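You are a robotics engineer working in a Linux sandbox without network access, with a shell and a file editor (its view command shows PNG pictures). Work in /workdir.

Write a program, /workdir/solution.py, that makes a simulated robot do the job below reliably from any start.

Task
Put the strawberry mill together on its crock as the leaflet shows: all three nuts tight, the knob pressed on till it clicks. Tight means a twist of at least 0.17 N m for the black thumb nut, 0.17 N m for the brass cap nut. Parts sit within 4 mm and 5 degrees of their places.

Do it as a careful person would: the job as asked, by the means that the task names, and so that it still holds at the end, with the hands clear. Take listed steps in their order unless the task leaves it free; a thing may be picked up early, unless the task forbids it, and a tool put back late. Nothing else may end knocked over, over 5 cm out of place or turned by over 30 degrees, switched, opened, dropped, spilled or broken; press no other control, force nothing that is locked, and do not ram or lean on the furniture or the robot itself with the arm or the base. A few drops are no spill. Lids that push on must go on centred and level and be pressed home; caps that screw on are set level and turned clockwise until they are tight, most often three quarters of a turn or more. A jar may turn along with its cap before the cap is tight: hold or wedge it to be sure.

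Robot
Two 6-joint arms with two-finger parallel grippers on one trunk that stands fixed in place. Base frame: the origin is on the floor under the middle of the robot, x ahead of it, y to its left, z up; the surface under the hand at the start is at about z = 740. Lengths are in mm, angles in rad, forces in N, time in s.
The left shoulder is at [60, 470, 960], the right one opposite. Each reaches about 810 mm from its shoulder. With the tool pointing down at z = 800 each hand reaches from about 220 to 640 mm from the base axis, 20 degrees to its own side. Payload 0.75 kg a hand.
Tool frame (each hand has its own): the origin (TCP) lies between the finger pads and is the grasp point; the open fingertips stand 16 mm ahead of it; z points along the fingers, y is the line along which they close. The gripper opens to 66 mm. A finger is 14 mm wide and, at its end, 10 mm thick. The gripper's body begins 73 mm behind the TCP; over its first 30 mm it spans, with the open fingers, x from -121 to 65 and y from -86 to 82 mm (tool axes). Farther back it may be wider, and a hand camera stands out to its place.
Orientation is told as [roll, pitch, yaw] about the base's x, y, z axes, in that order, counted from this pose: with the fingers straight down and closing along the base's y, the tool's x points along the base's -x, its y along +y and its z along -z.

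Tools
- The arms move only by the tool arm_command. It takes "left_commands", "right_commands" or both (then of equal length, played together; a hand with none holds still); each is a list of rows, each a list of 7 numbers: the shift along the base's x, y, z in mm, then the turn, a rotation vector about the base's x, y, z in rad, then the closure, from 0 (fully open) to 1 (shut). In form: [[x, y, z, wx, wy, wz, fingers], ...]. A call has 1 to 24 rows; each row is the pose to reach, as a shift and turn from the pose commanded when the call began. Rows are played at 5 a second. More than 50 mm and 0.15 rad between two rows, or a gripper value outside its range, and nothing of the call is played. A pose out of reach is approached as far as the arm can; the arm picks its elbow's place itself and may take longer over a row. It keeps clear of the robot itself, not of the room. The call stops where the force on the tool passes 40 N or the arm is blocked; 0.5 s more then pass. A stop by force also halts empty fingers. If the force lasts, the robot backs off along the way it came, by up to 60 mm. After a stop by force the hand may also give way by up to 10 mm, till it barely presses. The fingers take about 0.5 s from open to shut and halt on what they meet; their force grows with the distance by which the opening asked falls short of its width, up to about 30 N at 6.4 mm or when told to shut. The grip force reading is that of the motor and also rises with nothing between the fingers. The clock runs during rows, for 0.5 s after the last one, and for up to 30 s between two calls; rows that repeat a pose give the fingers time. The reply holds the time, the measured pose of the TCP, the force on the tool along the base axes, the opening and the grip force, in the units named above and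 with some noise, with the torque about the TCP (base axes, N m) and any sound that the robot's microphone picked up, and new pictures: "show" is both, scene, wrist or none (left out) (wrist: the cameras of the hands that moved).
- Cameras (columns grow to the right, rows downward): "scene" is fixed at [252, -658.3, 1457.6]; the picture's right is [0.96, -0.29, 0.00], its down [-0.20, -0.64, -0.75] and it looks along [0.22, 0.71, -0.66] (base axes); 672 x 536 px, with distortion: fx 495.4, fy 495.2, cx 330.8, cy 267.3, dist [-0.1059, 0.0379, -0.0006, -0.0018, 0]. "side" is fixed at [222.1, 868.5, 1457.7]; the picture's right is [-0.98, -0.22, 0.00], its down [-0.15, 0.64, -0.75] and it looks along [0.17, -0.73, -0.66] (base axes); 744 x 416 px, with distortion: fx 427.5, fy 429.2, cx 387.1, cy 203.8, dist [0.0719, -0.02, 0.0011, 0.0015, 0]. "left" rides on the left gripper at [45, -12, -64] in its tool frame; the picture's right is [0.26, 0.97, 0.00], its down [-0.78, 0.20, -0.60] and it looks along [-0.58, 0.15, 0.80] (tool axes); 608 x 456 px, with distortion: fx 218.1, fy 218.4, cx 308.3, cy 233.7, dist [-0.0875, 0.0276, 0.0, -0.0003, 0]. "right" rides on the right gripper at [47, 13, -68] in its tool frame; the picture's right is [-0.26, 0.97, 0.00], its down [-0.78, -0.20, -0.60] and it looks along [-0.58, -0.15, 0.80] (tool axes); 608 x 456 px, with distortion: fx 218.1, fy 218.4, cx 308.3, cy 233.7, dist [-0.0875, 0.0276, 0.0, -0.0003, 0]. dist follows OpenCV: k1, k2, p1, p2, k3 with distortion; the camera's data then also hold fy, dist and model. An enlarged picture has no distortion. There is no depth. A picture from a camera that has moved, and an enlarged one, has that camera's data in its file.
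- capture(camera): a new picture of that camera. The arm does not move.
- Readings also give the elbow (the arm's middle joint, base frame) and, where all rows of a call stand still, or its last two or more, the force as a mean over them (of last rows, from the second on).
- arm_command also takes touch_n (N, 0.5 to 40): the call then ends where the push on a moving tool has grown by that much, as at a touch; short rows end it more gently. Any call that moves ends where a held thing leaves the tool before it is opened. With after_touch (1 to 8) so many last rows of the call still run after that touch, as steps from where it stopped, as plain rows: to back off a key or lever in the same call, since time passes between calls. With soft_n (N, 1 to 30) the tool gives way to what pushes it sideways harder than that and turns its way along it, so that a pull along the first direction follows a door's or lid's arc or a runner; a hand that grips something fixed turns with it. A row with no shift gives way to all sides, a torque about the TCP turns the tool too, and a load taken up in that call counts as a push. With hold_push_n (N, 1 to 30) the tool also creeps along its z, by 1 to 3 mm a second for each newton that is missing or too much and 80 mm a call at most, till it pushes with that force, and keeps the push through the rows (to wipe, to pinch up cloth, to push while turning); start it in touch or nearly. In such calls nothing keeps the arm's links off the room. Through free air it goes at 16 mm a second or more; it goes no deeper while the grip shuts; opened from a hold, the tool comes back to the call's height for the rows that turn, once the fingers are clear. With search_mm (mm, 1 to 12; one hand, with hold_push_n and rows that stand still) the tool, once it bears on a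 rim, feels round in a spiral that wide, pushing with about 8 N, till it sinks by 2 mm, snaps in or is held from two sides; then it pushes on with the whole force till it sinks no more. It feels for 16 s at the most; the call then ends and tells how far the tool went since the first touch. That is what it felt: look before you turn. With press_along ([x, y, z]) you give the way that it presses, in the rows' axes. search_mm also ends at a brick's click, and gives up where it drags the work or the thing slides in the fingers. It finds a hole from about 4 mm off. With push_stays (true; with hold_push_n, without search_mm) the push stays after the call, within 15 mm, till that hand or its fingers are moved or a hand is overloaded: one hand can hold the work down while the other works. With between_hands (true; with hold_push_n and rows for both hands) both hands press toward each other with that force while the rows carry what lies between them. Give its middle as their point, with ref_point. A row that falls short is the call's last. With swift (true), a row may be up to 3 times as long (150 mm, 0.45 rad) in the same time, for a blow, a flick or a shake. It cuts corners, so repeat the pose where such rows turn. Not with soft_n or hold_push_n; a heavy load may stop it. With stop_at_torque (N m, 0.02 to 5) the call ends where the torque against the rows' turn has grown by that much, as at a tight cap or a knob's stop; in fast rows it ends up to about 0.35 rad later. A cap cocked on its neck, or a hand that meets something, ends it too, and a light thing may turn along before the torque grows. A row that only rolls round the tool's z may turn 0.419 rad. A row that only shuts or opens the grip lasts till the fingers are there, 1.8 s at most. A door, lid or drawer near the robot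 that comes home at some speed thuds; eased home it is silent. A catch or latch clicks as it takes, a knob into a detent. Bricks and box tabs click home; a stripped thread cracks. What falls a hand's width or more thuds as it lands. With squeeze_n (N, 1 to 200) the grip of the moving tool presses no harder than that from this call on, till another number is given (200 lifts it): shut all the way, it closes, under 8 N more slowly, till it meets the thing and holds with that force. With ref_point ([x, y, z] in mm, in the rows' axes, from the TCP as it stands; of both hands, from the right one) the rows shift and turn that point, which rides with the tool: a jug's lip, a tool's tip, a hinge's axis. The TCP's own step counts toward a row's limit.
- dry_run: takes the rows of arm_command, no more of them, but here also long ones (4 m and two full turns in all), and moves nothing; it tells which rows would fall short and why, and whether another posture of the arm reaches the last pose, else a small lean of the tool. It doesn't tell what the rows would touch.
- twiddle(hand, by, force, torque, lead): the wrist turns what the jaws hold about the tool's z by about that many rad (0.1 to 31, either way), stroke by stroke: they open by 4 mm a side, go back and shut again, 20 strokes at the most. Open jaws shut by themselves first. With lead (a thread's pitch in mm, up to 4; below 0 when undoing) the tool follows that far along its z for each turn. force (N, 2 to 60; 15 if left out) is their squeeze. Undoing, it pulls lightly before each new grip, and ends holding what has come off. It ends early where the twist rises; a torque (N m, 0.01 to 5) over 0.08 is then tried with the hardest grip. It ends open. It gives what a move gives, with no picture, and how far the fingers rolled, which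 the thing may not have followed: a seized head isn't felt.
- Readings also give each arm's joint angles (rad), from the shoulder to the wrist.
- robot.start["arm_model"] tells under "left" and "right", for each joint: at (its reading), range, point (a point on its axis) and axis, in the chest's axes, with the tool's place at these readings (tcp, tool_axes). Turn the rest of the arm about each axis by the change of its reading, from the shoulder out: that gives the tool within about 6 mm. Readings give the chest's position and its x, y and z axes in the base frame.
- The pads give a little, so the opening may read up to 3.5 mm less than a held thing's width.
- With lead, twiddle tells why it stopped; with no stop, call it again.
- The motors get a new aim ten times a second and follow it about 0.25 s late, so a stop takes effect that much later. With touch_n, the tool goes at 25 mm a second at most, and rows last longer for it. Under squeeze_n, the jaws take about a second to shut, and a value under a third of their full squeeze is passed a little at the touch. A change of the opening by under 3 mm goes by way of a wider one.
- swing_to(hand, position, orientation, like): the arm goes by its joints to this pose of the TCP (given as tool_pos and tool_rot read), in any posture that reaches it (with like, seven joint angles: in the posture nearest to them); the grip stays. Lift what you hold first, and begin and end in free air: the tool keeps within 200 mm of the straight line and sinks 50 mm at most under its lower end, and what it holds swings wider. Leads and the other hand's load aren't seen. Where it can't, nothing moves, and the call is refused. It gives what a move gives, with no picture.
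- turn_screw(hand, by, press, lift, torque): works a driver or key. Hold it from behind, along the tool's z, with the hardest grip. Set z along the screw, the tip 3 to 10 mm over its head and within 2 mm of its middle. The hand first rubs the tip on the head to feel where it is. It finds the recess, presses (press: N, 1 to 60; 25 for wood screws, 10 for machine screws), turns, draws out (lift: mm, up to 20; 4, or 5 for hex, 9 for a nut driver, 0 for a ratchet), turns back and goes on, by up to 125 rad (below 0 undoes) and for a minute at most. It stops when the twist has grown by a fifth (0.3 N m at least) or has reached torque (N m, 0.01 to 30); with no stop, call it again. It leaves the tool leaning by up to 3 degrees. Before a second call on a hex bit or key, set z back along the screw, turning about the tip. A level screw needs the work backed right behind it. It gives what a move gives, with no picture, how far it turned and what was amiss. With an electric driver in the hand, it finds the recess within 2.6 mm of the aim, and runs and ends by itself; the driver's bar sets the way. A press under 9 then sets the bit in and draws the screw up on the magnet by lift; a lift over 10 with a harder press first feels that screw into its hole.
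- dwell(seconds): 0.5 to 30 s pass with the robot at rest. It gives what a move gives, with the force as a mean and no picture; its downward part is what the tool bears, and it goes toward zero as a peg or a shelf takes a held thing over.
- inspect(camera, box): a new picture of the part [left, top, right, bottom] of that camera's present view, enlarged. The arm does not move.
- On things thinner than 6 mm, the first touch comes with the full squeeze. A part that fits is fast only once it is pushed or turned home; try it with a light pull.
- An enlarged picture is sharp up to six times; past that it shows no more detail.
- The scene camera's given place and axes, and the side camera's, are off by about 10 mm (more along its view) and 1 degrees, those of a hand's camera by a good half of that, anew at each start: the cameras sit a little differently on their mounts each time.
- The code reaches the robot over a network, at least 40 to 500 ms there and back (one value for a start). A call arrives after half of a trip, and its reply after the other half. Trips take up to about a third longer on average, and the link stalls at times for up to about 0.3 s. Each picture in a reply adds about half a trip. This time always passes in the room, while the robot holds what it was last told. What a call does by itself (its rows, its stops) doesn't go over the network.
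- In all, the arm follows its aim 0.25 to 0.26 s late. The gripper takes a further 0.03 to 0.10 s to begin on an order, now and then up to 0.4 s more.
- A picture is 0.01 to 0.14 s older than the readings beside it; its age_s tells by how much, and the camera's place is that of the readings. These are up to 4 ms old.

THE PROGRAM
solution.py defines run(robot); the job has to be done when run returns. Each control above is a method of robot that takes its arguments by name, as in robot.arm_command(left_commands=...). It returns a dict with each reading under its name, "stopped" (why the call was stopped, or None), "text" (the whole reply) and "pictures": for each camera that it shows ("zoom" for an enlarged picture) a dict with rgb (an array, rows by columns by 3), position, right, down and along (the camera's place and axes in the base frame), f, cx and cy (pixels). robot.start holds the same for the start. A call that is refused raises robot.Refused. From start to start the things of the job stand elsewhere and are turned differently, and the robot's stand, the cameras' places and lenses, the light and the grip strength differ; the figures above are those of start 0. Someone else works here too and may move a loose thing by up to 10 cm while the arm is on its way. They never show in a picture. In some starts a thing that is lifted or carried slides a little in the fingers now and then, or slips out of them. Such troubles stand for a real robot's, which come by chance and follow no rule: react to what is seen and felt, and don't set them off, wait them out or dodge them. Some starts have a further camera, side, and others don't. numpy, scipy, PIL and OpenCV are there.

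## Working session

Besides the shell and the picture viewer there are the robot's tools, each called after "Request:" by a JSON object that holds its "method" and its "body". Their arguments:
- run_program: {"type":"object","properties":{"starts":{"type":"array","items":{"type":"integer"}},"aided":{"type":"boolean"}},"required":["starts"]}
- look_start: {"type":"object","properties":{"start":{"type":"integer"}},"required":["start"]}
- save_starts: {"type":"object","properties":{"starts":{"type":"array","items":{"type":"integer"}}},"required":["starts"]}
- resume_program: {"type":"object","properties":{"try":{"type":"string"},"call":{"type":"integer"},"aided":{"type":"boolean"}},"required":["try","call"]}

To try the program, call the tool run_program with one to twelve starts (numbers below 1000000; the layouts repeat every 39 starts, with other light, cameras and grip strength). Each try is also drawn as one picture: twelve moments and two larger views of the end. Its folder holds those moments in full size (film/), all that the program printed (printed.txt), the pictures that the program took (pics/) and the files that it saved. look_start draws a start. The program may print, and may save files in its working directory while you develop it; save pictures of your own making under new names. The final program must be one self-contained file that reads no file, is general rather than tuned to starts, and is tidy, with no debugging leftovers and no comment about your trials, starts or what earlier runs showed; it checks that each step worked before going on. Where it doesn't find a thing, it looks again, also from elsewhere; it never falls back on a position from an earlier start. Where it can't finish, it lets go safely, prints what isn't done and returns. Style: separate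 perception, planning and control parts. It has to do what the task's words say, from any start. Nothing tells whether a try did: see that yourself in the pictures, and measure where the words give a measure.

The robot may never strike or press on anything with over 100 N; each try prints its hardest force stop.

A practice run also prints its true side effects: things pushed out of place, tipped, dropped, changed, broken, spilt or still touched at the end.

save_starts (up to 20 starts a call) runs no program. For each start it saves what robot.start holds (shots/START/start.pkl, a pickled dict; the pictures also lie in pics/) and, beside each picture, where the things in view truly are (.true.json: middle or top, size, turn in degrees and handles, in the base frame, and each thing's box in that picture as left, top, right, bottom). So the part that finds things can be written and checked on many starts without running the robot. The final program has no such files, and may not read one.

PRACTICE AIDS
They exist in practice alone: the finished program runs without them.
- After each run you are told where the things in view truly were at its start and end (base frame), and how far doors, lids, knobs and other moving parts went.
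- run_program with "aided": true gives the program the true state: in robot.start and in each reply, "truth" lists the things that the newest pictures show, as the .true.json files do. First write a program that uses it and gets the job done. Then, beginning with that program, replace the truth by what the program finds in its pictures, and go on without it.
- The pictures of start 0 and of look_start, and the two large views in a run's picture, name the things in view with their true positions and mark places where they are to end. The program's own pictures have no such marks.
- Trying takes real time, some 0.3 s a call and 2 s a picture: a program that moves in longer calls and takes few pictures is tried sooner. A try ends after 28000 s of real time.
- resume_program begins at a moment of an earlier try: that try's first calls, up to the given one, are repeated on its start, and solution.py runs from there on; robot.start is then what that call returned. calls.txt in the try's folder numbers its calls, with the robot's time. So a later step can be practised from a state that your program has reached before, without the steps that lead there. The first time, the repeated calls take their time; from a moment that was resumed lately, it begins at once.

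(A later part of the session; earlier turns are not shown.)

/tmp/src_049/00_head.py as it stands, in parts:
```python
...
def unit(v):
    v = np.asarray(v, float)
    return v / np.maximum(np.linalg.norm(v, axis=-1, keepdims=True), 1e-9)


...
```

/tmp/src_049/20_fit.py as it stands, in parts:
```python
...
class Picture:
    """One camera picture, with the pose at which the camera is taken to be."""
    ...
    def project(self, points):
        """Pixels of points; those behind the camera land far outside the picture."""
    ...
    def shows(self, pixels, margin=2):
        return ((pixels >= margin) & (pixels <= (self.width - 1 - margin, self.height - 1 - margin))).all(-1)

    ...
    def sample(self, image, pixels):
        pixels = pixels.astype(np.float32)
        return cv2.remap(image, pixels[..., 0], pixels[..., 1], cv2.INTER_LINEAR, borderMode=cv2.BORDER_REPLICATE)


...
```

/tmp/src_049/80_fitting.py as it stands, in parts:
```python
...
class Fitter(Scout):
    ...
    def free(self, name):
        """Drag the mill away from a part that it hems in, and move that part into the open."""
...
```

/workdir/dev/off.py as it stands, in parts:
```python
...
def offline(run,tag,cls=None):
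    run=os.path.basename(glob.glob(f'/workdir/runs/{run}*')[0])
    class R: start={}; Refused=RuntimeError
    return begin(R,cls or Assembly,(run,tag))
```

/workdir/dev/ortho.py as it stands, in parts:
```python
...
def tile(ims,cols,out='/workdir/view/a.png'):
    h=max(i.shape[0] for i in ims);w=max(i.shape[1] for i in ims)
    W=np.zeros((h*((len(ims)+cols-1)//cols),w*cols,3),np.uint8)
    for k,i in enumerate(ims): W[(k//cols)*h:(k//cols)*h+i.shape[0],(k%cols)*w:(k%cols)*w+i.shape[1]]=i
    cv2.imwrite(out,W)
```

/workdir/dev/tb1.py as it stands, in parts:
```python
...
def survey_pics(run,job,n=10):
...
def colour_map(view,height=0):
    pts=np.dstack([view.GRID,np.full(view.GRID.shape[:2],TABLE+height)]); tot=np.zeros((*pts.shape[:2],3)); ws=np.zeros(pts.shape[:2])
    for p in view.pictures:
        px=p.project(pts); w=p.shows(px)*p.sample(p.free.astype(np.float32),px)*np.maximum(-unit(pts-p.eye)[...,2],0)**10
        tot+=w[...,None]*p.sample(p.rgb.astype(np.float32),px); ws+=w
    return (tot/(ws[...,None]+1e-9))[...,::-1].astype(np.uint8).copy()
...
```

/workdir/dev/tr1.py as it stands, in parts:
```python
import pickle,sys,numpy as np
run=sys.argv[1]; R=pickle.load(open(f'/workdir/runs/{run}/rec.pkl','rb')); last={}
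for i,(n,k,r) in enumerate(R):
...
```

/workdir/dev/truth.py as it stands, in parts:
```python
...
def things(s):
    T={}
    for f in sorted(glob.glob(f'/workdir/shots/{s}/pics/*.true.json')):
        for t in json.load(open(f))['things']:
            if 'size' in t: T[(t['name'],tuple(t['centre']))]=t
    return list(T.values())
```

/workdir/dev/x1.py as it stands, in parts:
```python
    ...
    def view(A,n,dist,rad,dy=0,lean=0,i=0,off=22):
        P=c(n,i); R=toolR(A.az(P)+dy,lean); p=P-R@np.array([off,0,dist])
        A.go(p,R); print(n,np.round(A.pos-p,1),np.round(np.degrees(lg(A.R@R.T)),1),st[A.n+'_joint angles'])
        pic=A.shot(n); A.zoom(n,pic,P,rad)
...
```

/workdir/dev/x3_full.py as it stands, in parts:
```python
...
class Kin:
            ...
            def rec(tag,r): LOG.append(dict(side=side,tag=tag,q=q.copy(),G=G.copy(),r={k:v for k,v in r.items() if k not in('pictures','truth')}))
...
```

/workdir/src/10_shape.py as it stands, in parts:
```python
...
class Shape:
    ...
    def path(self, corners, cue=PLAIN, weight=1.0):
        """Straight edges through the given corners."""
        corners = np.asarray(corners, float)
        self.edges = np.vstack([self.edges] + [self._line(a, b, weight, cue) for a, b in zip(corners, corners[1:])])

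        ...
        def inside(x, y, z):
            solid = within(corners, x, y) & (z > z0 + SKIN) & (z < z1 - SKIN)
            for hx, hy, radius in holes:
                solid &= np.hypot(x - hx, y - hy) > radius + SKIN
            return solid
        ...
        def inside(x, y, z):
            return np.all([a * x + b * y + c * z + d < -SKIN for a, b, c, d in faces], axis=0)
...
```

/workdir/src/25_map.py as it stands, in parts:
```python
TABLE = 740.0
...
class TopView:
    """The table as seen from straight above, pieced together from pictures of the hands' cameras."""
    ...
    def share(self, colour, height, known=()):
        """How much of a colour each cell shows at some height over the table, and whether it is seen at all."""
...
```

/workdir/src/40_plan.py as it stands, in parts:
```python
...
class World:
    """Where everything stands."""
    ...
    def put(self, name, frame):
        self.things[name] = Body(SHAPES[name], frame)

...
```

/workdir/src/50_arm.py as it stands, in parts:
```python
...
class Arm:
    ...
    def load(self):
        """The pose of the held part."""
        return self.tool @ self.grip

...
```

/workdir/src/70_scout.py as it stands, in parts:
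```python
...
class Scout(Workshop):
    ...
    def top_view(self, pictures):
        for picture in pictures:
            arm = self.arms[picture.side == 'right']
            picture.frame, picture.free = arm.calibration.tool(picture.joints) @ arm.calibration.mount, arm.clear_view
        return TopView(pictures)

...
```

View /workdir/view/a.png

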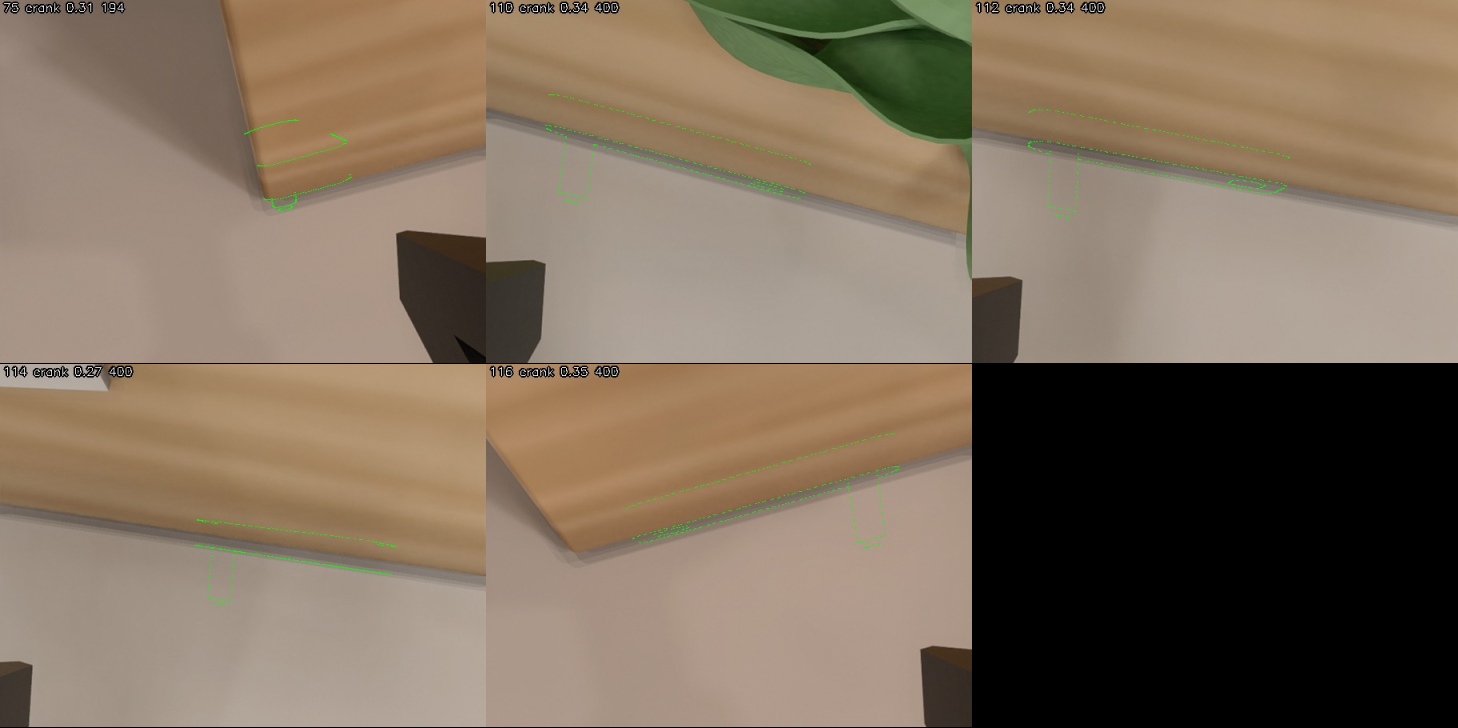

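```bash
cd /workdir && cat dev/tb1.py dev/tb2.py dev/off.py; ls dev; ls runs | tr '\n' ' ' | cut -c1-3000
```

```text
exec(open('/workdir/dev/off.py').read())
from PIL import Image
def survey_pics(run,job,n=10):
    d=glob.glob(f'/workdir/runs/{run}*')[0]; R=pickle.load(open(d+'/rec.pkl','rb')); pics=[]; files=sorted(f for f in glob.glob(d+'/pics/0[0-4]*.png') if '000_' not in f and 'zoom' not in f)
    for i,(nm,k,r) in enumerate(R[:36]):
        if nm!='capture': continue
        side=k['camera']; arm=job.arms[side=='right']; data=dict(r['pictures'][side]); data['rgb']=np.array(Image.open(files[len(pics)]).convert('RGB'))
        p=Picture(data); j=i
        while side+'_joint angles' not in R[j][2]: j-=1
        coarse=np.array(R[j][2][side+'_joint angles'])[arm.chain.used]
        p.side=side; p.joints=arm.chain.solve(p.told@inverse(arm.calibration.told_mount),coarse)
        if p.joints is None: p.joints=coarse
        pics.append(p)
    return pics[:n]
def colour_map(view,height=0):
    pts=np.dstack([view.GRID,np.full(view.GRID.shape[:2],TABLE+height)]); tot=np.zeros((*pts.shape[:2],3)); ws=np.zeros(pts.shape[:2])
    for p in view.pictures:
        px=p.project(pts); w=p.shows(px)*p.sample(p.free.astype(np.float32),px)*np.maximum(-unit(pts-p.eye)[...,2],0)**10
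        tot+=w[...,None]*p.sample(p.rgb.astype(np.float32),px); ws+=w
    return (tot/(ws[...,None]+1e-9))[...,::-1].astype(np.uint8).copy()
def draw_hull(im,table,c=(0,255,0)):
    v=inside(table,TopView.GRID); im[np.abs(v)<1.5]=c; return im
if __name__=='__main__':
    run=sys.argv[1]; job=offline(run,'map'); pics=survey_pics(run,job); view=job.top_view(pics)
    sh,seen=view.share('top',0)
    a=draw_hull(colour_map(view),job.world.table); b=draw_hull(cv2.cvtColor((sh*seen*255).astype(np.uint8),cv2.COLOR_GRAY2BGR),view.table())
    top=np.hstack([a,b]); top=cv2.resize(top,None,fx=1.5,fy=1.5)
    sm=np.vstack([np.hstack([cv2.resize(p.rgb[:,:,::-1],(348,261)) for p in (pics+pics)[k:k+5]]) for k in (0,5)])
    cv2.imwrite('/workdir/view/a.png',np.vstack([top,sm]))
__name__='x'
exec(open('/workdir/dev/tb1.py').read())
ims=[]
for run in sys.argv[1:]:
    try: job=offline(run,'map')
    except Exception as e: print(run,e); continue
    pics=survey_pics(run,job); view=job.top_view(pics); T=view.table()
    im=colour_map(view); draw_hull(im,job.world.table,(0,0,255)); draw_hull(im,T)
    C=view.clutter([b for n,b in job.world.things.items() if 'tray' not in n]); C=C[inside(T,C)>0]
    ij=((C-view.GRID[0,0])/view.CELL).round().astype(int); im[ij[:,0],ij[:,1]]=(255,0,255)
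    line=np.c_[np.arange(150,600,1.),np.zeros(450)]; row=np.c_[np.full(700,500.),-np.arange(700.)]
    print(run,'front old',line[inside(job.world.table,line)>0][0,0],'new',line[inside(T,line)>0][0,0],'yaw',round(bearing(-T[-1,:2])/DEG,1),'right old',row[inside(job.world.table,row)>0][-1,1],'new',row[inside(T,row)>0][-1,1])
    cv2.putText(im,run,(3,14),0,.5,(255,255,255),1); ims.append(im[30:])
tile(ims,3)
# offline: load a checkpoint without a robot
import os,glob; os.makedirs('/tmp/off',exist_ok=True); os.chdir('/tmp/off')
exec(open('/workdir/dev/lib.py').read()); exec(open('/workdir/dev/harness.py').read())
def offline(run,tag,cls=None):
    run=os.path.basename(glob.glob(f'/workdir/runs/{run}*')[0])
    class R: start={}; Refused=RuntimeError
    return begin(R,cls or Assembly,(run,tag))
b1.py
b2.py
b3.py
b4.py
b5.py
b6.py
build.sh
c1.py
c2.py
cal.pkl
cal0.pkl
cal10.pkl
ce1.py
d0.py
d1.py
d2.py
d3.py
d4.py
e1.py
e10.py
e11.py
e12.py
e13.py
e14.py
e15.py
e16.py
e2.py
e3.py
e4.py
e5.py
e6.py
e7.py
e8.py
e9.py
f1.py
f2.py
f3.py
f4.py
f5.py
f6.py
fr1.py
fr2.py
fr3.py
fr4.py
fr5.py
fr6.py
fr7.py
fr8.py
g1.py
g2.py
g3.py
g4.py
geo.py
h1.py
harness.py
help.py
hop.pkl
k1.py
k2.py
l2.py
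l3.py
lay.py
lg.sh
lib.py
m.py
main.py
mont.py
mv.py
o1.py
off.py
ortho.py
p1.py
p2.py
p3.py
p4.py
p5.py
pc1.py
picks.py
plan.py
q.py
q2.py
q3.py
r1.py
rec.py
s1.py
s2.py
showlog.py
t1.py
t2.py
t3.py
t4.py
tb1.py
tb2.py
ti1.py
ti2.py
tr1.py
tr2.py
trays.py
truth.py
tw1.py
tw2.py
v.sh
w1.py
worlds.py
x1.py
x2.py
x3_full.py
x4.py
x5.py
x6.py
x7.py
x8.py
xlib.py
003_start0 004_start0 005_start0 006_start0 007_start0 007_start5 008_start0 008_start1 008_start10 008_start12 008_start14 008_start16 008_start2 008_start23 008_start3 008_start5 008_start7 008_start9 009_start0 010_start0 011_start1 012_start1 013_start0 014_start0 015_start0 016_start0 017_start0 018_start0 019_start0 020_start0 021_start0 022_start0 023_start0 024_start0 025_start0 026_start0 027_start0 028_start0 029_start0 030_start0 031_start1 031_start10 031_start11 031_start13 031_start14 031_start16 031_start2 031_start3 031_start4 031_start6 031_start7 031_start8 032_start0 032_start14 032_start3 033_start14 034_start14 035_start14 036_start0 036_start14 036_start3 037_start0 037_start14 037_start3 038_start0 039_start1 039_start2 039_start4 039_start5 039_start6 039_start7 039_start8 039_start9 040_start10 040_start11 040_start12 040_start13 040_start15 040_start16 040_start17 040_start18 040_start19 040_start20 040_start21 040_start22 041_start16 041_start22 041_start23 041_start24 041_start25 041_start26 041_start27 041_start39 041_start42 041_start44 041_start46 041_start53 042_start24 043_start24 044_start24 045_start22 045_start27 045_start39 045_start40 045_start42 045_start44 045_start48 045_start50 045_start51 045_start54 045_start60 045_start64 046_start22 047_start41 047_start43 047_start45 047_start47 047_start49 047_start52 047_start55 047_start56 047_start57 047_start58 047_start59 047_start61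 048_start45 048_start49 048_start55 048_start62 048_start63 048_start65 048_start66 048_start78 048_start79 048_start80 048_start81 048_start82 049_start49 049_start65 049_start81 049_start83 049_start84 049_start85 049_start86 049_start87 049_start88 049_start89 049_start90 049_start91 050_start100 050_start101 050_start102 050_start103 050_start92 050_start93 050_start94 050_start95 050_start96 050_start97 050_start98 050_start99 
```

```bash
cd /workdir && cat dev/harness.py | head -120; cat dev/main.py; cat > dev/tb3.py <<'E'
__name__='x'
exec(open('/workdir/dev/tb1.py').read())
run=sys.argv[1]
job=offline(run,'map'); pics=survey_pics(run,job); view=job.top_view(pics)
known=[b for n,b in job.world.things.items() if 'tray' not in n and n!='crank']
ims=[colour_map(view,14)]
for c in ('steel','top','lit'):
    sh,seen=view.share(c,14,known); ims.append(cv2.cvtColor((sh*seen*255).astype(np.uint8),cv2.COLOR_GRAY2BGR))
tile([cv2.resize(i,None,fx=1.4,fy=1.4) for i in ims],2)
E
python dev/tb3.py 050_start103
```

```text
import pickle, traceback, os, sys, time
np.set_printoptions(linewidth=200,suppress=True,precision=2)
NAMES={'stoneware crock':'crock','mill hopper':'hopper','sieve disc':'sieve','mill paddle':'paddle','red bridge bar':'bar','mill crank':'crank','black thumb nut':'nut','brass cap nut':'cap','red crank knob':'knob','yellow hopper tray':'left tray','yellow crank tray':'right tray','mill leaflet':'leaflet'}
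SIX=np.array([1,1,1,57.3,57.3,57.3])
def true_frame(t):
    F=standing(t['centre'][0],t['centre'][1],t['foot_top_z'][0],t['yaw']*DEG)
    if 'tray' in t['name']: return F@standing(0,0,0,np.pi/2)
    if 'leaflet' in t['name']: return F@standing(0,0,0,np.pi/2)@pose([-96,0,0])
    return F@pose([-26.7,0,0]) if t['name']=='mill crank' else F
LOG=open('log.txt','w')
def log(*a): print(f'[{REC.count()}]',*[(round(x,2) if isinstance(x,float) else x) for x in a],file=LOG,flush=True)
class Recorder:
    def __init__(s,robot,offset=0):
        s._r=robot; s.start=robot.start; s.Refused=robot.Refused; s.log=[('start',{},s._strip(robot.start))]; s.offset=offset; s.truth=robot.start.get('truth',[])
    def count(s): return s.offset+len(s.log)-1
    def _strip(s,r):
        r=dict(r); r['pictures']={k:{a:b for a,b in p.items() if a!='rgb'} for k,p in r.get('pictures',{}).items()}
        return r
    def __getattr__(s,name):
        def f(**k):
            r=getattr(s._r,name)(**k); s.log.append((name,k,s._strip(r)))
            if r.get('truth'): s.truth=r['truth']
            if r.get('stopped'): log('STOPPED',name,r['stopped'])
            for l in r['text'].split('\n'):
                if 'sound' in l or 'heard' in l or 'click' in l or 'thud' in l: log('SOUND',l)
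            return r
        return f
    def save(s): pickle.dump(s.log,open('rec.pkl','wb'))
def overlay(pic,bodies=(),blockers=(),text=''):
    im=(255*(pic.rgb[:,:,::-1]/255.)**0.75).astype(np.uint8)
    if len(bodies):
        P=visible_edges(pic,bodies,blockers,300)[:,:3]
        for u,v in np.round(pic.project(P)).astype(int): im[min(v,im.shape[0]-1),max(u-1,0):u+1]=(0,255,0)
    cv2.putText(im,text,(3,14),0,.5,(0,0,0),3); cv2.putText(im,text,(3,14),0,.5,(255,255,255),1)
    return im
def shape_name(shape):
    return next((n for n,s in SHAPES.items() if s is shape),None) or ('finger',next(k for k,s in FINGERS.items() if s is shape))
_locate=locate
def locate(picture,bodies,blockers,doubt,**k):
    t=time.process_time(); fit=_locate(picture,bodies,blockers,doubt); names='+'.join(shape_name(b.shape) for b in bodies)
    d=difference(np.eye(4),fit.move,bodies[0].middle)*SIX
    log('locate',names,fit.score,fit.count,d.round(1),time.process_time()-t)
    tag=f'fit{REC.count():04d}_{names}'
    while os.path.exists(tag+'.jpg'): tag+='_'
    cv2.imwrite(tag+'.jpg',overlay(picture,[b.moved(fit.move) for b in bodies],blockers,f'{REC.count()} {names} {fit.score:.2f} {fit.count}'),[1,92])
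    pickle.dump(dict(pic={k:v for k,v in vars(picture).items() if k not in('_tones','rgb')},png=cv2.imencode('.png',picture.rgb)[1].tobytes(),bodies=[(shape_name(b.shape),b.frame) for b in bodies],blockers=[(shape_name(b.shape),b.frame) for b in blockers],doubt=vars(doubt),move=fit.move,score=fit.score),open(tag+'.pkl','wb'))
    return fit
def snapshot(job,tag):
    if tag=='map': log('world',{n:b.frame[:3,3].round().tolist() for n,b in job.world.things.items()})
    plain=lambda o,skip:{k:v for k,v in vars(o).items() if k not in skip}
    pickle.dump(dict(call=REC.count(),start=FIRST,readings={k:v for k,v in job.link.readings.items() if k!='pictures'},
        job=plain(job,('link','arms','world','planner','pictures','latest')),
        world=plain(job.world,('things',)),things={n:b.frame for n,b in job.world.things.items()},
        arms=[(plain(a,('link','chain','calibration','lens','friction')),plain(a.calibration,('chain',))) for a in job.arms],friction=[vars(a.friction) for a in job.arms]),open(f'ck_{tag}.pkl','wb'))
    log('checkpoint',tag,'t',job.link.readings.get('time'),'cpu',round(time.process_time()),'MB',__import__('resource').getrusage(0).ru_maxrss//1024,time.strftime('%H:%M'))
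def resumed(robot): return len(robot.start.get('pictures',()))<3
def begin(robot,cls,resume=None):
    global REC,FIRST
    if resume is None and resumed(robot):
        import glob
        found=[]
        for f in sorted(glob.glob('/workdir/runs/*/ck_*.pkl'))[::-1]:
            if f.split('/')[3]<'041': break
            r=pickle.load(open(f,'rb'))['readings']
            found.append((round(sum(norm(np.subtract(r[k],robot.start[k])) for k in('left_tool_pos','right_tool_pos','left_finger_gap','right_finger_gap')),0),-os.path.getmtime(f),f))
        d,_,f=min(found); resume=f.split('/')[3],f.split('ck_')[1][:-4]; print('resumed',resume,d)
    if resume is None:
        REC=Recorder(robot); FIRST={k:v for k,v in robot.start.items() if k!='pictures'}; FIRST['pictures']={k:{**p,'rgb':np.zeros_like(p['rgb'][:,:,:1])} for k,p in robot.start['pictures'].items() if k in('left','right')}
        return cls(REC)
    ck=pickle.load(open(f'/workdir/runs/{resume[0]}/ck_{resume[1]}.pkl','rb')); FIRST=ck['start']
    REC=Recorder(robot,ck['call']); now=robot.start; REC.start=FIRST; job=cls(REC)
    job.link.readings.update(ck['readings']); job.link.readings.update(now)
    vars(job).update(ck['job']); vars(job.world).update(ck['world'])
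    for n,F in ck['things'].items(): job.world.put(n,F)
    for a,(d,c) in zip(job.arms,ck['arms']): vars(a).update(d); vars(a.calibration).update(c); a.take_readings()
    for a,f in zip(job.arms,ck.get('friction',())): vars(a.friction).update(f)
    return job
def truths(name=None):
    return [(NAMES[t['name']],t['centre'],t.get('yaw'),t.get('tilt'),t.get('foot_top_z')) for t in REC.truth if t['name'] in NAMES and (name is None or NAMES[t['name']] in name)]
def side_shot(camera='scene',point=None,half=60):
    """a zoomed picture from a fixed camera, for the developer's eyes"""
    d=json.load(open(f'/workdir/start0/pics/000_{camera}.json')); d['rgb']=np.zeros((9,9,3)); px=Picture(d).project(np.array(point,float))
    r=REC.inspect(camera=camera,box=[int(px[0]-half),int(px[1]-half*.75),int(px[0]+half),int(px[1]+half*.75)])
    cv2.imwrite(f'fit{REC.count():04d}_{camera}.jpg',overlay(Picture(r['pictures']['zoom']),text=str(REC.count())))
def err(A,seat):
    F=A.tool@A.grip; return (difference(seat,F,seat[:3,3])*SIX).round(1)
MOVES=open('moves.txt','w'); _follow=Arm.follow
def follow(self,waypoints,**k):
    q=self.joints; l=self.friction.lead.copy(); r=_follow(self,waypoints,**k); f=lambda v:' '.join(f'{x*1000:6.1f}' for x in v)
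    print(REC.count(),self.side[0],'F' if k.get('free',True) else 'c',len(waypoints),'want',f(waypoints[-1]-q),'| miss',f(self.joints-waypoints[-1]),'| lead',f(self.friction.lead),'| band',f(self.friction.band),file=MOVES,flush=True); return r
Arm.follow=follow
import json
def run(robot):
    try: main(robot)
    except Exception: print(REC.count(),traceback.format_exc().strip().split('\n')[-1][:200]); log(traceback.format_exc())
    finally: REC.save()
def main(robot):
    job=begin(robot,Assembly)
    job.build()
    if not job.undone: job.touch_up()
    job.stand_down()
    print('undone',job.undone,job.link.readings['time'])
```

View /workdir/view/a.png

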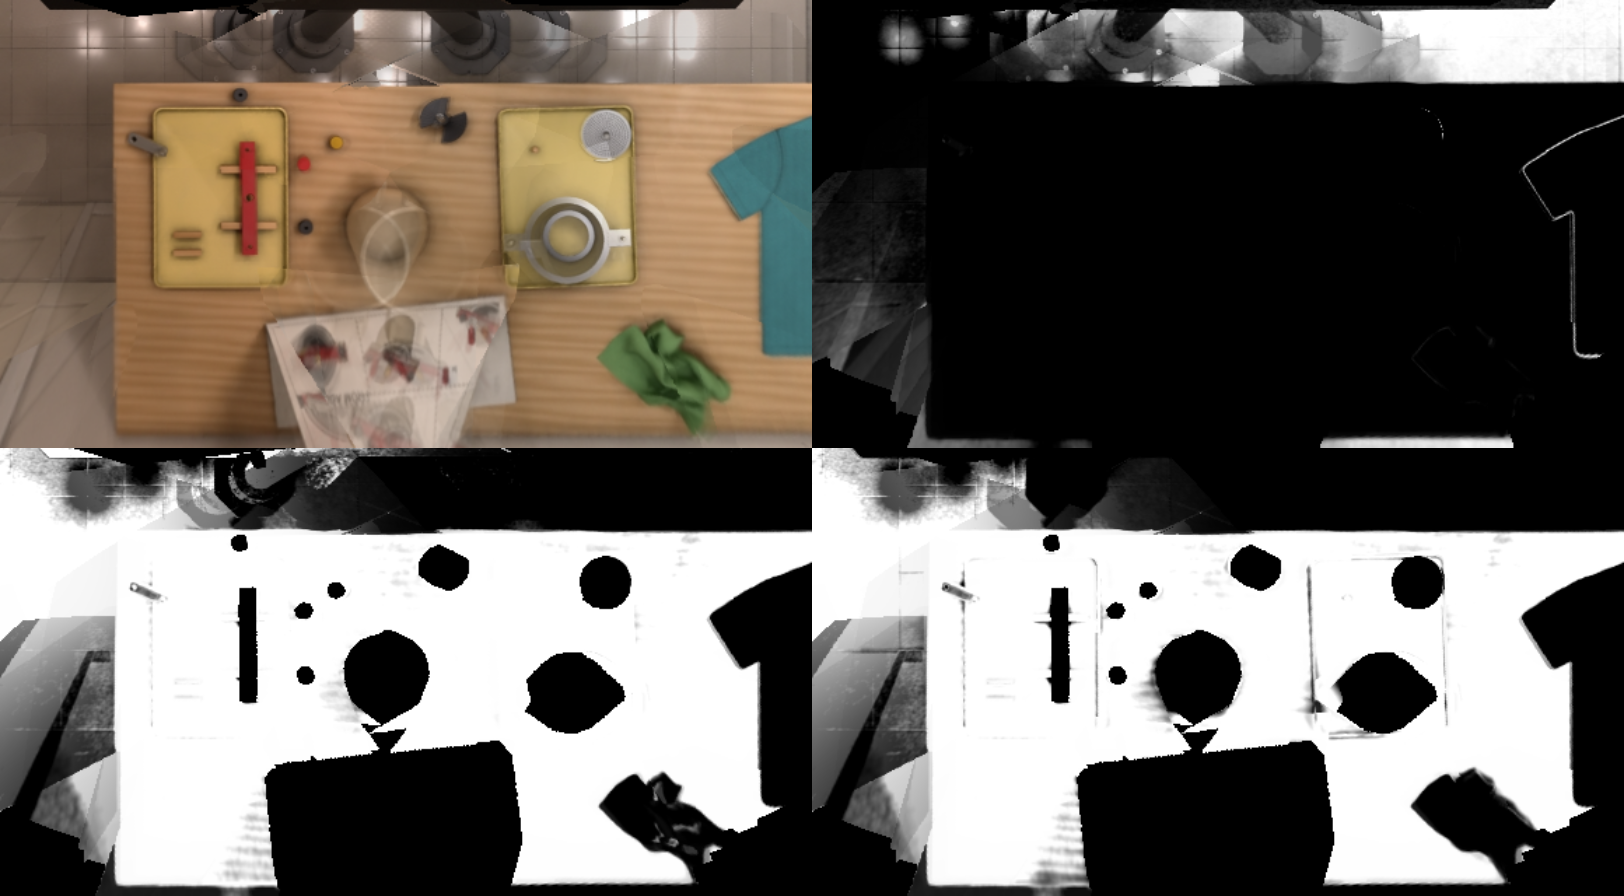

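```bash
cd /workdir && cat > dev/tb4.py <<'E'
__name__='x'
exec(open('/workdir/dev/tb1.py').read())
os.makedirs('/tmp/sv',exist_ok=True)
runs=sorted(os.path.basename(d) for d in glob.glob('/workdir/runs/0*') if os.path.basename(d)>='040' and os.path.exists(d+'/ck_map.pkl'))
for run in runs:
    try:
        job=offline(run,'map'); pics=survey_pics(run,job); view=job.top_view(pics)
        R=pickle.load(open(f'/workdir/runs/{run}/rec.pkl','rb'))
        truth=[t for t in R[0][2]['truth']]
        pickle.dump(dict(pics=[{k:v for k,v in vars(p).items() if k!='_tones'} for p in pics],things={n:b.frame for n,b in job.world.things.items()},truth=truth,table=job.world.table),open(f'/tmp/sv/{run}.pkl','wb'))
    except Exception as e: print(run,repr(e)[:100])
E
python dev/tb4.py; ls /tmp/sv | wc -l; du -sh /tmp/sv; sed -n 1,75p src/20_fit.py; python - <<'E'
import pickle
d=pickle.load(open('/tmp/sv/050_start103.pkl','rb'))
for t in d['truth']: print({k:v for k,v in t.items() if k!='box'})
E
```

```text
72
611M	/tmp/sv


# =============================================================================
# Perception
# =============================================================================

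class Picture:
    """One camera picture, with the pose at which the camera is taken to be."""

    def __init__(self, data, frame=None):
        self.rgb = np.asarray(data['rgb'])
        self.height, self.width = self.rgb.shape[:2]
        self.focal = np.array([data['f'], data.get('fy', data['f'])], float)
        self.centre = np.array([data['cx'], data['cy']], float)
        self.distortion = np.array(data['dist'], float) if 'dist' in data else None
        axes = np.column_stack([data['right'], data['down'], data['along']])
        self.told = pose(data['position'], Rotation.from_matrix(axes).as_matrix())
        self.frame = self.told if frame is None else frame
        self._tones = {}

    @property
    def eye(self):
        return self.frame[:3, 3]

    def project(self, points):
        """Pixels of points; those behind the camera land far outside the picture."""
        local = (np.asarray(points, float) - self.eye) @ self.frame[:3, :3]
        depth = local[..., 2]
        x, y = local[..., 0] / np.maximum(depth, 1e-3), local[..., 1] / np.maximum(depth, 1e-3)
        if self.distortion is not None:
            k1, k2, p1, p2 = self.distortion[:4]
            r2 = np.minimum(x * x + y * y, 4.0)
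            gain = 1 + k1 * r2 + k2 * r2 * r2
            x, y = (x * gain + 2 * p1 * x * y + p2 * (r2 + 2 * x * x),
                    y * gain + p1 * (r2 + 2 * y * y) + 2 * p2 * x * y)
        pixels = np.stack([x, y], -1) * self.focal + self.centre
        return np.where(depth[..., None] > 1, np.clip(pixels, -1e4, 1e4), -1e4)

    def rays(self, pixels):
        flat = (np.asarray(pixels, float).reshape(-1, 1, 2) - self.centre) / self.focal
        if self.distortion is not None:
            flat = cv2.undistortPointsIter(flat, np.eye(3), self.distortion, None, None,
                                           (cv2.TERM_CRITERIA_COUNT, 30, 0))
        flat = flat.reshape(-1, 2)
        return unit(np.c_[flat, np.ones(len(flat))] @ self.frame[:3, :3].T)

    def shows(self, pixels, margin=2):
        return ((pixels >= margin) & (pixels <= (self.width - 1 - margin, self.height - 1 - margin))).all(-1)

    def pixels_per_mm(self, point):
        return self.focal[0] / max((point - self.eye) @ self.frame[:3, 2], 20.0)

    def tones(self, blur):
        """Brightness and two colour contrasts, on a scale that is fair to dark things."""
        if blur not in self._tones:
            r, g, b = cv2.split(np.log(cv2.GaussianBlur(self.rgb.astype(np.float32), (0, 0), blur) + 30))
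            self._tones[blur] = cv2.merge([(r + g + b) / 3, 0.9 * (r - b), 0.9 * (r - g)])
        return self._tones[blur]

    def sample(self, image, pixels):
        pixels = pixels.astype(np.float32)
        return cv2.remap(image, pixels[..., 0], pixels[..., 1], cv2.INTER_LINEAR, borderMode=cv2.BORDER_REPLICATE)


class Body:
    """A shape at a pose."""

    def __init__(self, shape, frame):
        self.shape, self.frame = shape, frame

    def hides(self, points, eye):
        back = inverse(self.frame)
        return self.shape.hides(carry(back, points), carry(back, eye))

    def distances(self, points, most):
{'name': 'stoneware crock', 'centre': [559.0, -10.0, 795.0], 'size': [204.0, 138.0, 111.0], 'yaw': -8.0, 'tilt': 0, 'foot_top_z': [740.0, 851.0]}
{'name': 'mill hopper', 'centre': [574.0, 315.0, 775.0], 'size': [200.0, 136.0, 63.0], 'yaw': -88.0, 'tilt': 0, 'foot_top_z': [744.0, 807.0]}
{'name': 'sieve disc', 'centre': [393.0, 380.0, 754.0], 'size': [88.0, 88.0, 21.0], 'yaw': 110.0, 'tilt': 0, 'foot_top_z': [744.0, 765.0]}
{'name': 'mill paddle', 'centre': [367.0, 90.0, 773.0], 'size': [84.0, 84.0, 67.0], 'yaw': 171.0, 'tilt': 0, 'foot_top_z': [740.0, 807.0]}
{'name': 'red bridge bar', 'centre': [505.0, -255.0, 759.0], 'size': [200.0, 26.0, 6.0], 'yaw': 0.0, 'tilt': 0, 'foot_top_z': [756.0, 762.0]}
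{'name': 'mill crank', 'centre': [410.0, -437.0, 764.0], 'size': [75.0, 24.0, 26.0], 'yaw': 72.0, 'tilt': 18, 'foot_top_z': [739.0, 788.0]}
{'name': 'black thumb nut', 'centre': [559.0, -152.0, 747.0], 'size': [25.0, 25.0, 14.0], 'yaw': 157.0, 'tilt': 0, 'foot_top_z': [740.0, 754.0]}
{'name': 'black thumb nut', 'centre': [322.0, -268.0, 747.0], 'size': [25.0, 25.0, 14.0], 'yaw': -171.0, 'tilt': 0, 'foot_top_z': [740.0, 754.0]}
{'name': 'brass cap nut', 'centre': [407.0, -97.0, 748.0], 'size': [23.0, 23.0, 17.0], 'yaw': -140.0, 'tilt': 0, 'foot_top_z': [740.0, 757.0]}
{'name': 'red crank knob', 'centre': [444.0, -155.0, 757.0], 'size': [22.0, 22.0, 34.0], 'yaw': 63.0, 'tilt': 0, 'foot_top_z': [740.0, 774.0]}
{'name': 'yellow crank tray', 'centre': [505.0, -305.0, 748.0], 'size': [240.0, 320.0, 16.0], 'yaw': -90.0, 'tilt': 0, 'foot_top_z': [740.0, 756.0]}
```

```bash
cd /workdir && cat > dev/sv.py <<'E'
exec(open('/workdir/dev/lib.py').read())
import glob,os
NAMES={'stoneware crock':'crock','mill hopper':'hopper','sieve disc':'sieve','mill paddle':'paddle','red bridge bar':'bar','mill crank':'crank','black thumb nut':'nut','brass cap nut':'cap','red crank knob':'knob','yellow hopper tray':'left tray','yellow crank tray':'right tray','mill leaflet':'leaflet'}
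RUNS=[os.path.basename(f)[:-4] for f in sorted(glob.glob('/tmp/sv/*.pkl'))]
def loadsv(run):
    d=pickle.load(open(f'/tmp/sv/{run}.pkl','rb')); pics=[]
    for v in d['pics']:
        p=Picture.__new__(Picture); vars(p).update(v); p._tones={}; pics.append(p)
    W=World()
    for n,F in d['things'].items(): W.put(n,F)
    W.table=d['table']
    return pics,W,[(NAMES.get(t['name'],t['name']),t) for t in d['truth']]
def colour_map(view,height=0):
    pts=np.dstack([view.GRID,np.full(view.GRID.shape[:2],TABLE+height)]); tot=np.zeros((*pts.shape[:2],3)); ws=np.zeros(pts.shape[:2])
    for p in view.pictures:
        px=p.project(pts); w=p.shows(px)*p.sample(p.free.astype(np.float32),px)*np.maximum(-unit(pts-p.eye)[...,2],0)**10
        tot+=w[...,None]*p.sample(p.rgb.astype(np.float32),px); ws+=w
    return (tot/(ws[...,None]+1e-9))[...,::-1].astype(np.uint8).copy()
def draw_hull(im,table,c=(0,255,0)):
    v=inside(table,TopView.GRID); im[np.abs(v)<1.5]=c; return im
E
cat dev/lib.py | head -40
cat > dev/sv1.py <<'E'
exec(open('/workdir/dev/sv.py').read())
seen=set(); ims=[]
for run in RUNS:
    st=int(run.split('start')[1])
    if st in seen: continue
    seen.add(st)
    pics,W,T=loadsv(run); im=colour_map(TopView(pics)); im=cv2.resize(im[30:],None,fx=.42,fy=.42,interpolation=cv2.INTER_AREA); cv2.putText(im,str(st),(3,14),0,.5,(255,255,255),1); ims.append(im)
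tile(ims,8)
E
python dev/sv1.py
```

```text
import glob,pickle,json,sys,time
exec(''.join(open(f).read() for f in sorted(glob.glob('/workdir/src/*.py'))))
np.set_printoptions(linewidth=200,suppress=True,precision=2)
def tile(ims,cols,out='/workdir/view/a.png'):
    h=max(i.shape[0] for i in ims);w=max(i.shape[1] for i in ims)
    W=np.zeros((h*((len(ims)+cols-1)//cols),w*cols,3),np.uint8)
    for k,i in enumerate(ims): W[(k//cols)*h:(k//cols)*h+i.shape[0],(k%cols)*w:(k%cols)*w+i.shape[1]]=i
    cv2.imwrite(out,W)
def draw(pic,bodies=(),blockers=(),sc=1,col=(0,255,0),im=None,text=None):
    if im is None:
        im=(255*(pic.rgb[:,:,::-1]/255.)**0.75).astype(np.uint8)
        if sc!=1: im=cv2.resize(im,None,fx=sc,fy=sc,interpolation=cv2.INTER_CUBIC if sc>1 else cv2.INTER_AREA)
    if len(bodies):
        P=visible_edges(pic,bodies,blockers,500)[:,:3]
        for u,v in np.round((pic.project(P)+0.5)*sc-0.5).astype(int): im[min(v,im.shape[0]-1),max(u-1,0):u+1]=col
    if text: cv2.putText(im,text,(3,14),0,.5,(0,0,0),3); cv2.putText(im,text,(3,14),0,.5,(255,255,255),1)
    return im
def unpack(r):
    r=dict(r); r['pictures']={k:{**{a:b for a,b in p.items() if a!='png'},'rgb':cv2.imdecode(np.frombuffer(p['png'],np.uint8),1)} for k,p in r['pictures'].items()}
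    return r
NAMES={'stoneware crock':'crock','mill hopper':'hopper','sieve disc':'sieve','mill paddle':'paddle','red bridge bar':'bar','mill crank':'crank','black thumb nut':'nut','brass cap nut':'cap','red crank knob':'knob','yellow hopper tray':'tray','yellow crank tray':'tray','mill leaflet':'leaflet'}
def true_frame(t):
    F=standing(t['centre'][0],t['centre'][1],t['foot_top_z'][0],t['yaw']*DEG)
    return F@pose([-26.7,0,0]) if t['name']=='mill crank' else F
def load(run):
    """arms, pictures (with .side, .zoom, .gap), truth"""
    log=pickle.load(open(f'/workdir/runs/{run}/rec.pkl','rb'))
    class R: start=unpack(log[0][2])
    link=Link(R); arms={s:Arm(link,s) for s in('left','right')}; pics=[]; T={}
    for n,(name,k,r) in enumerate(log):
        for t in r.get('truth',[]):
            if t['name'] in NAMES: T[(t['name'],tuple(t['centre']))]=t
        if name in('capture','inspect') and k['camera'] in arms:
            rr=unpack(r); setattr(R,name,staticmethod(lambda rr=rr,**_:rr)); p=arms[k['camera']].photograph(np.zeros((2,3)) if name=='inspect' else None)
            p.side=k['camera']; p.zoom=name=='inspect'; p.gap=arms[p.side].gap; p.call=n; pics.append(p)
        else: link.readings.update(r)
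    return arms,pics,[(NAMES[t['name']],true_frame(t),t) for t in T.values()]
def shape_named(n): return FINGERS[n[1]] if isinstance(n,tuple) else SHAPES[n]
def loadfit(f):
    d=pickle.load(open(f,'rb')); p=Picture.__new__(Picture); vars(p).update(d['pic']); p._tones={}
```

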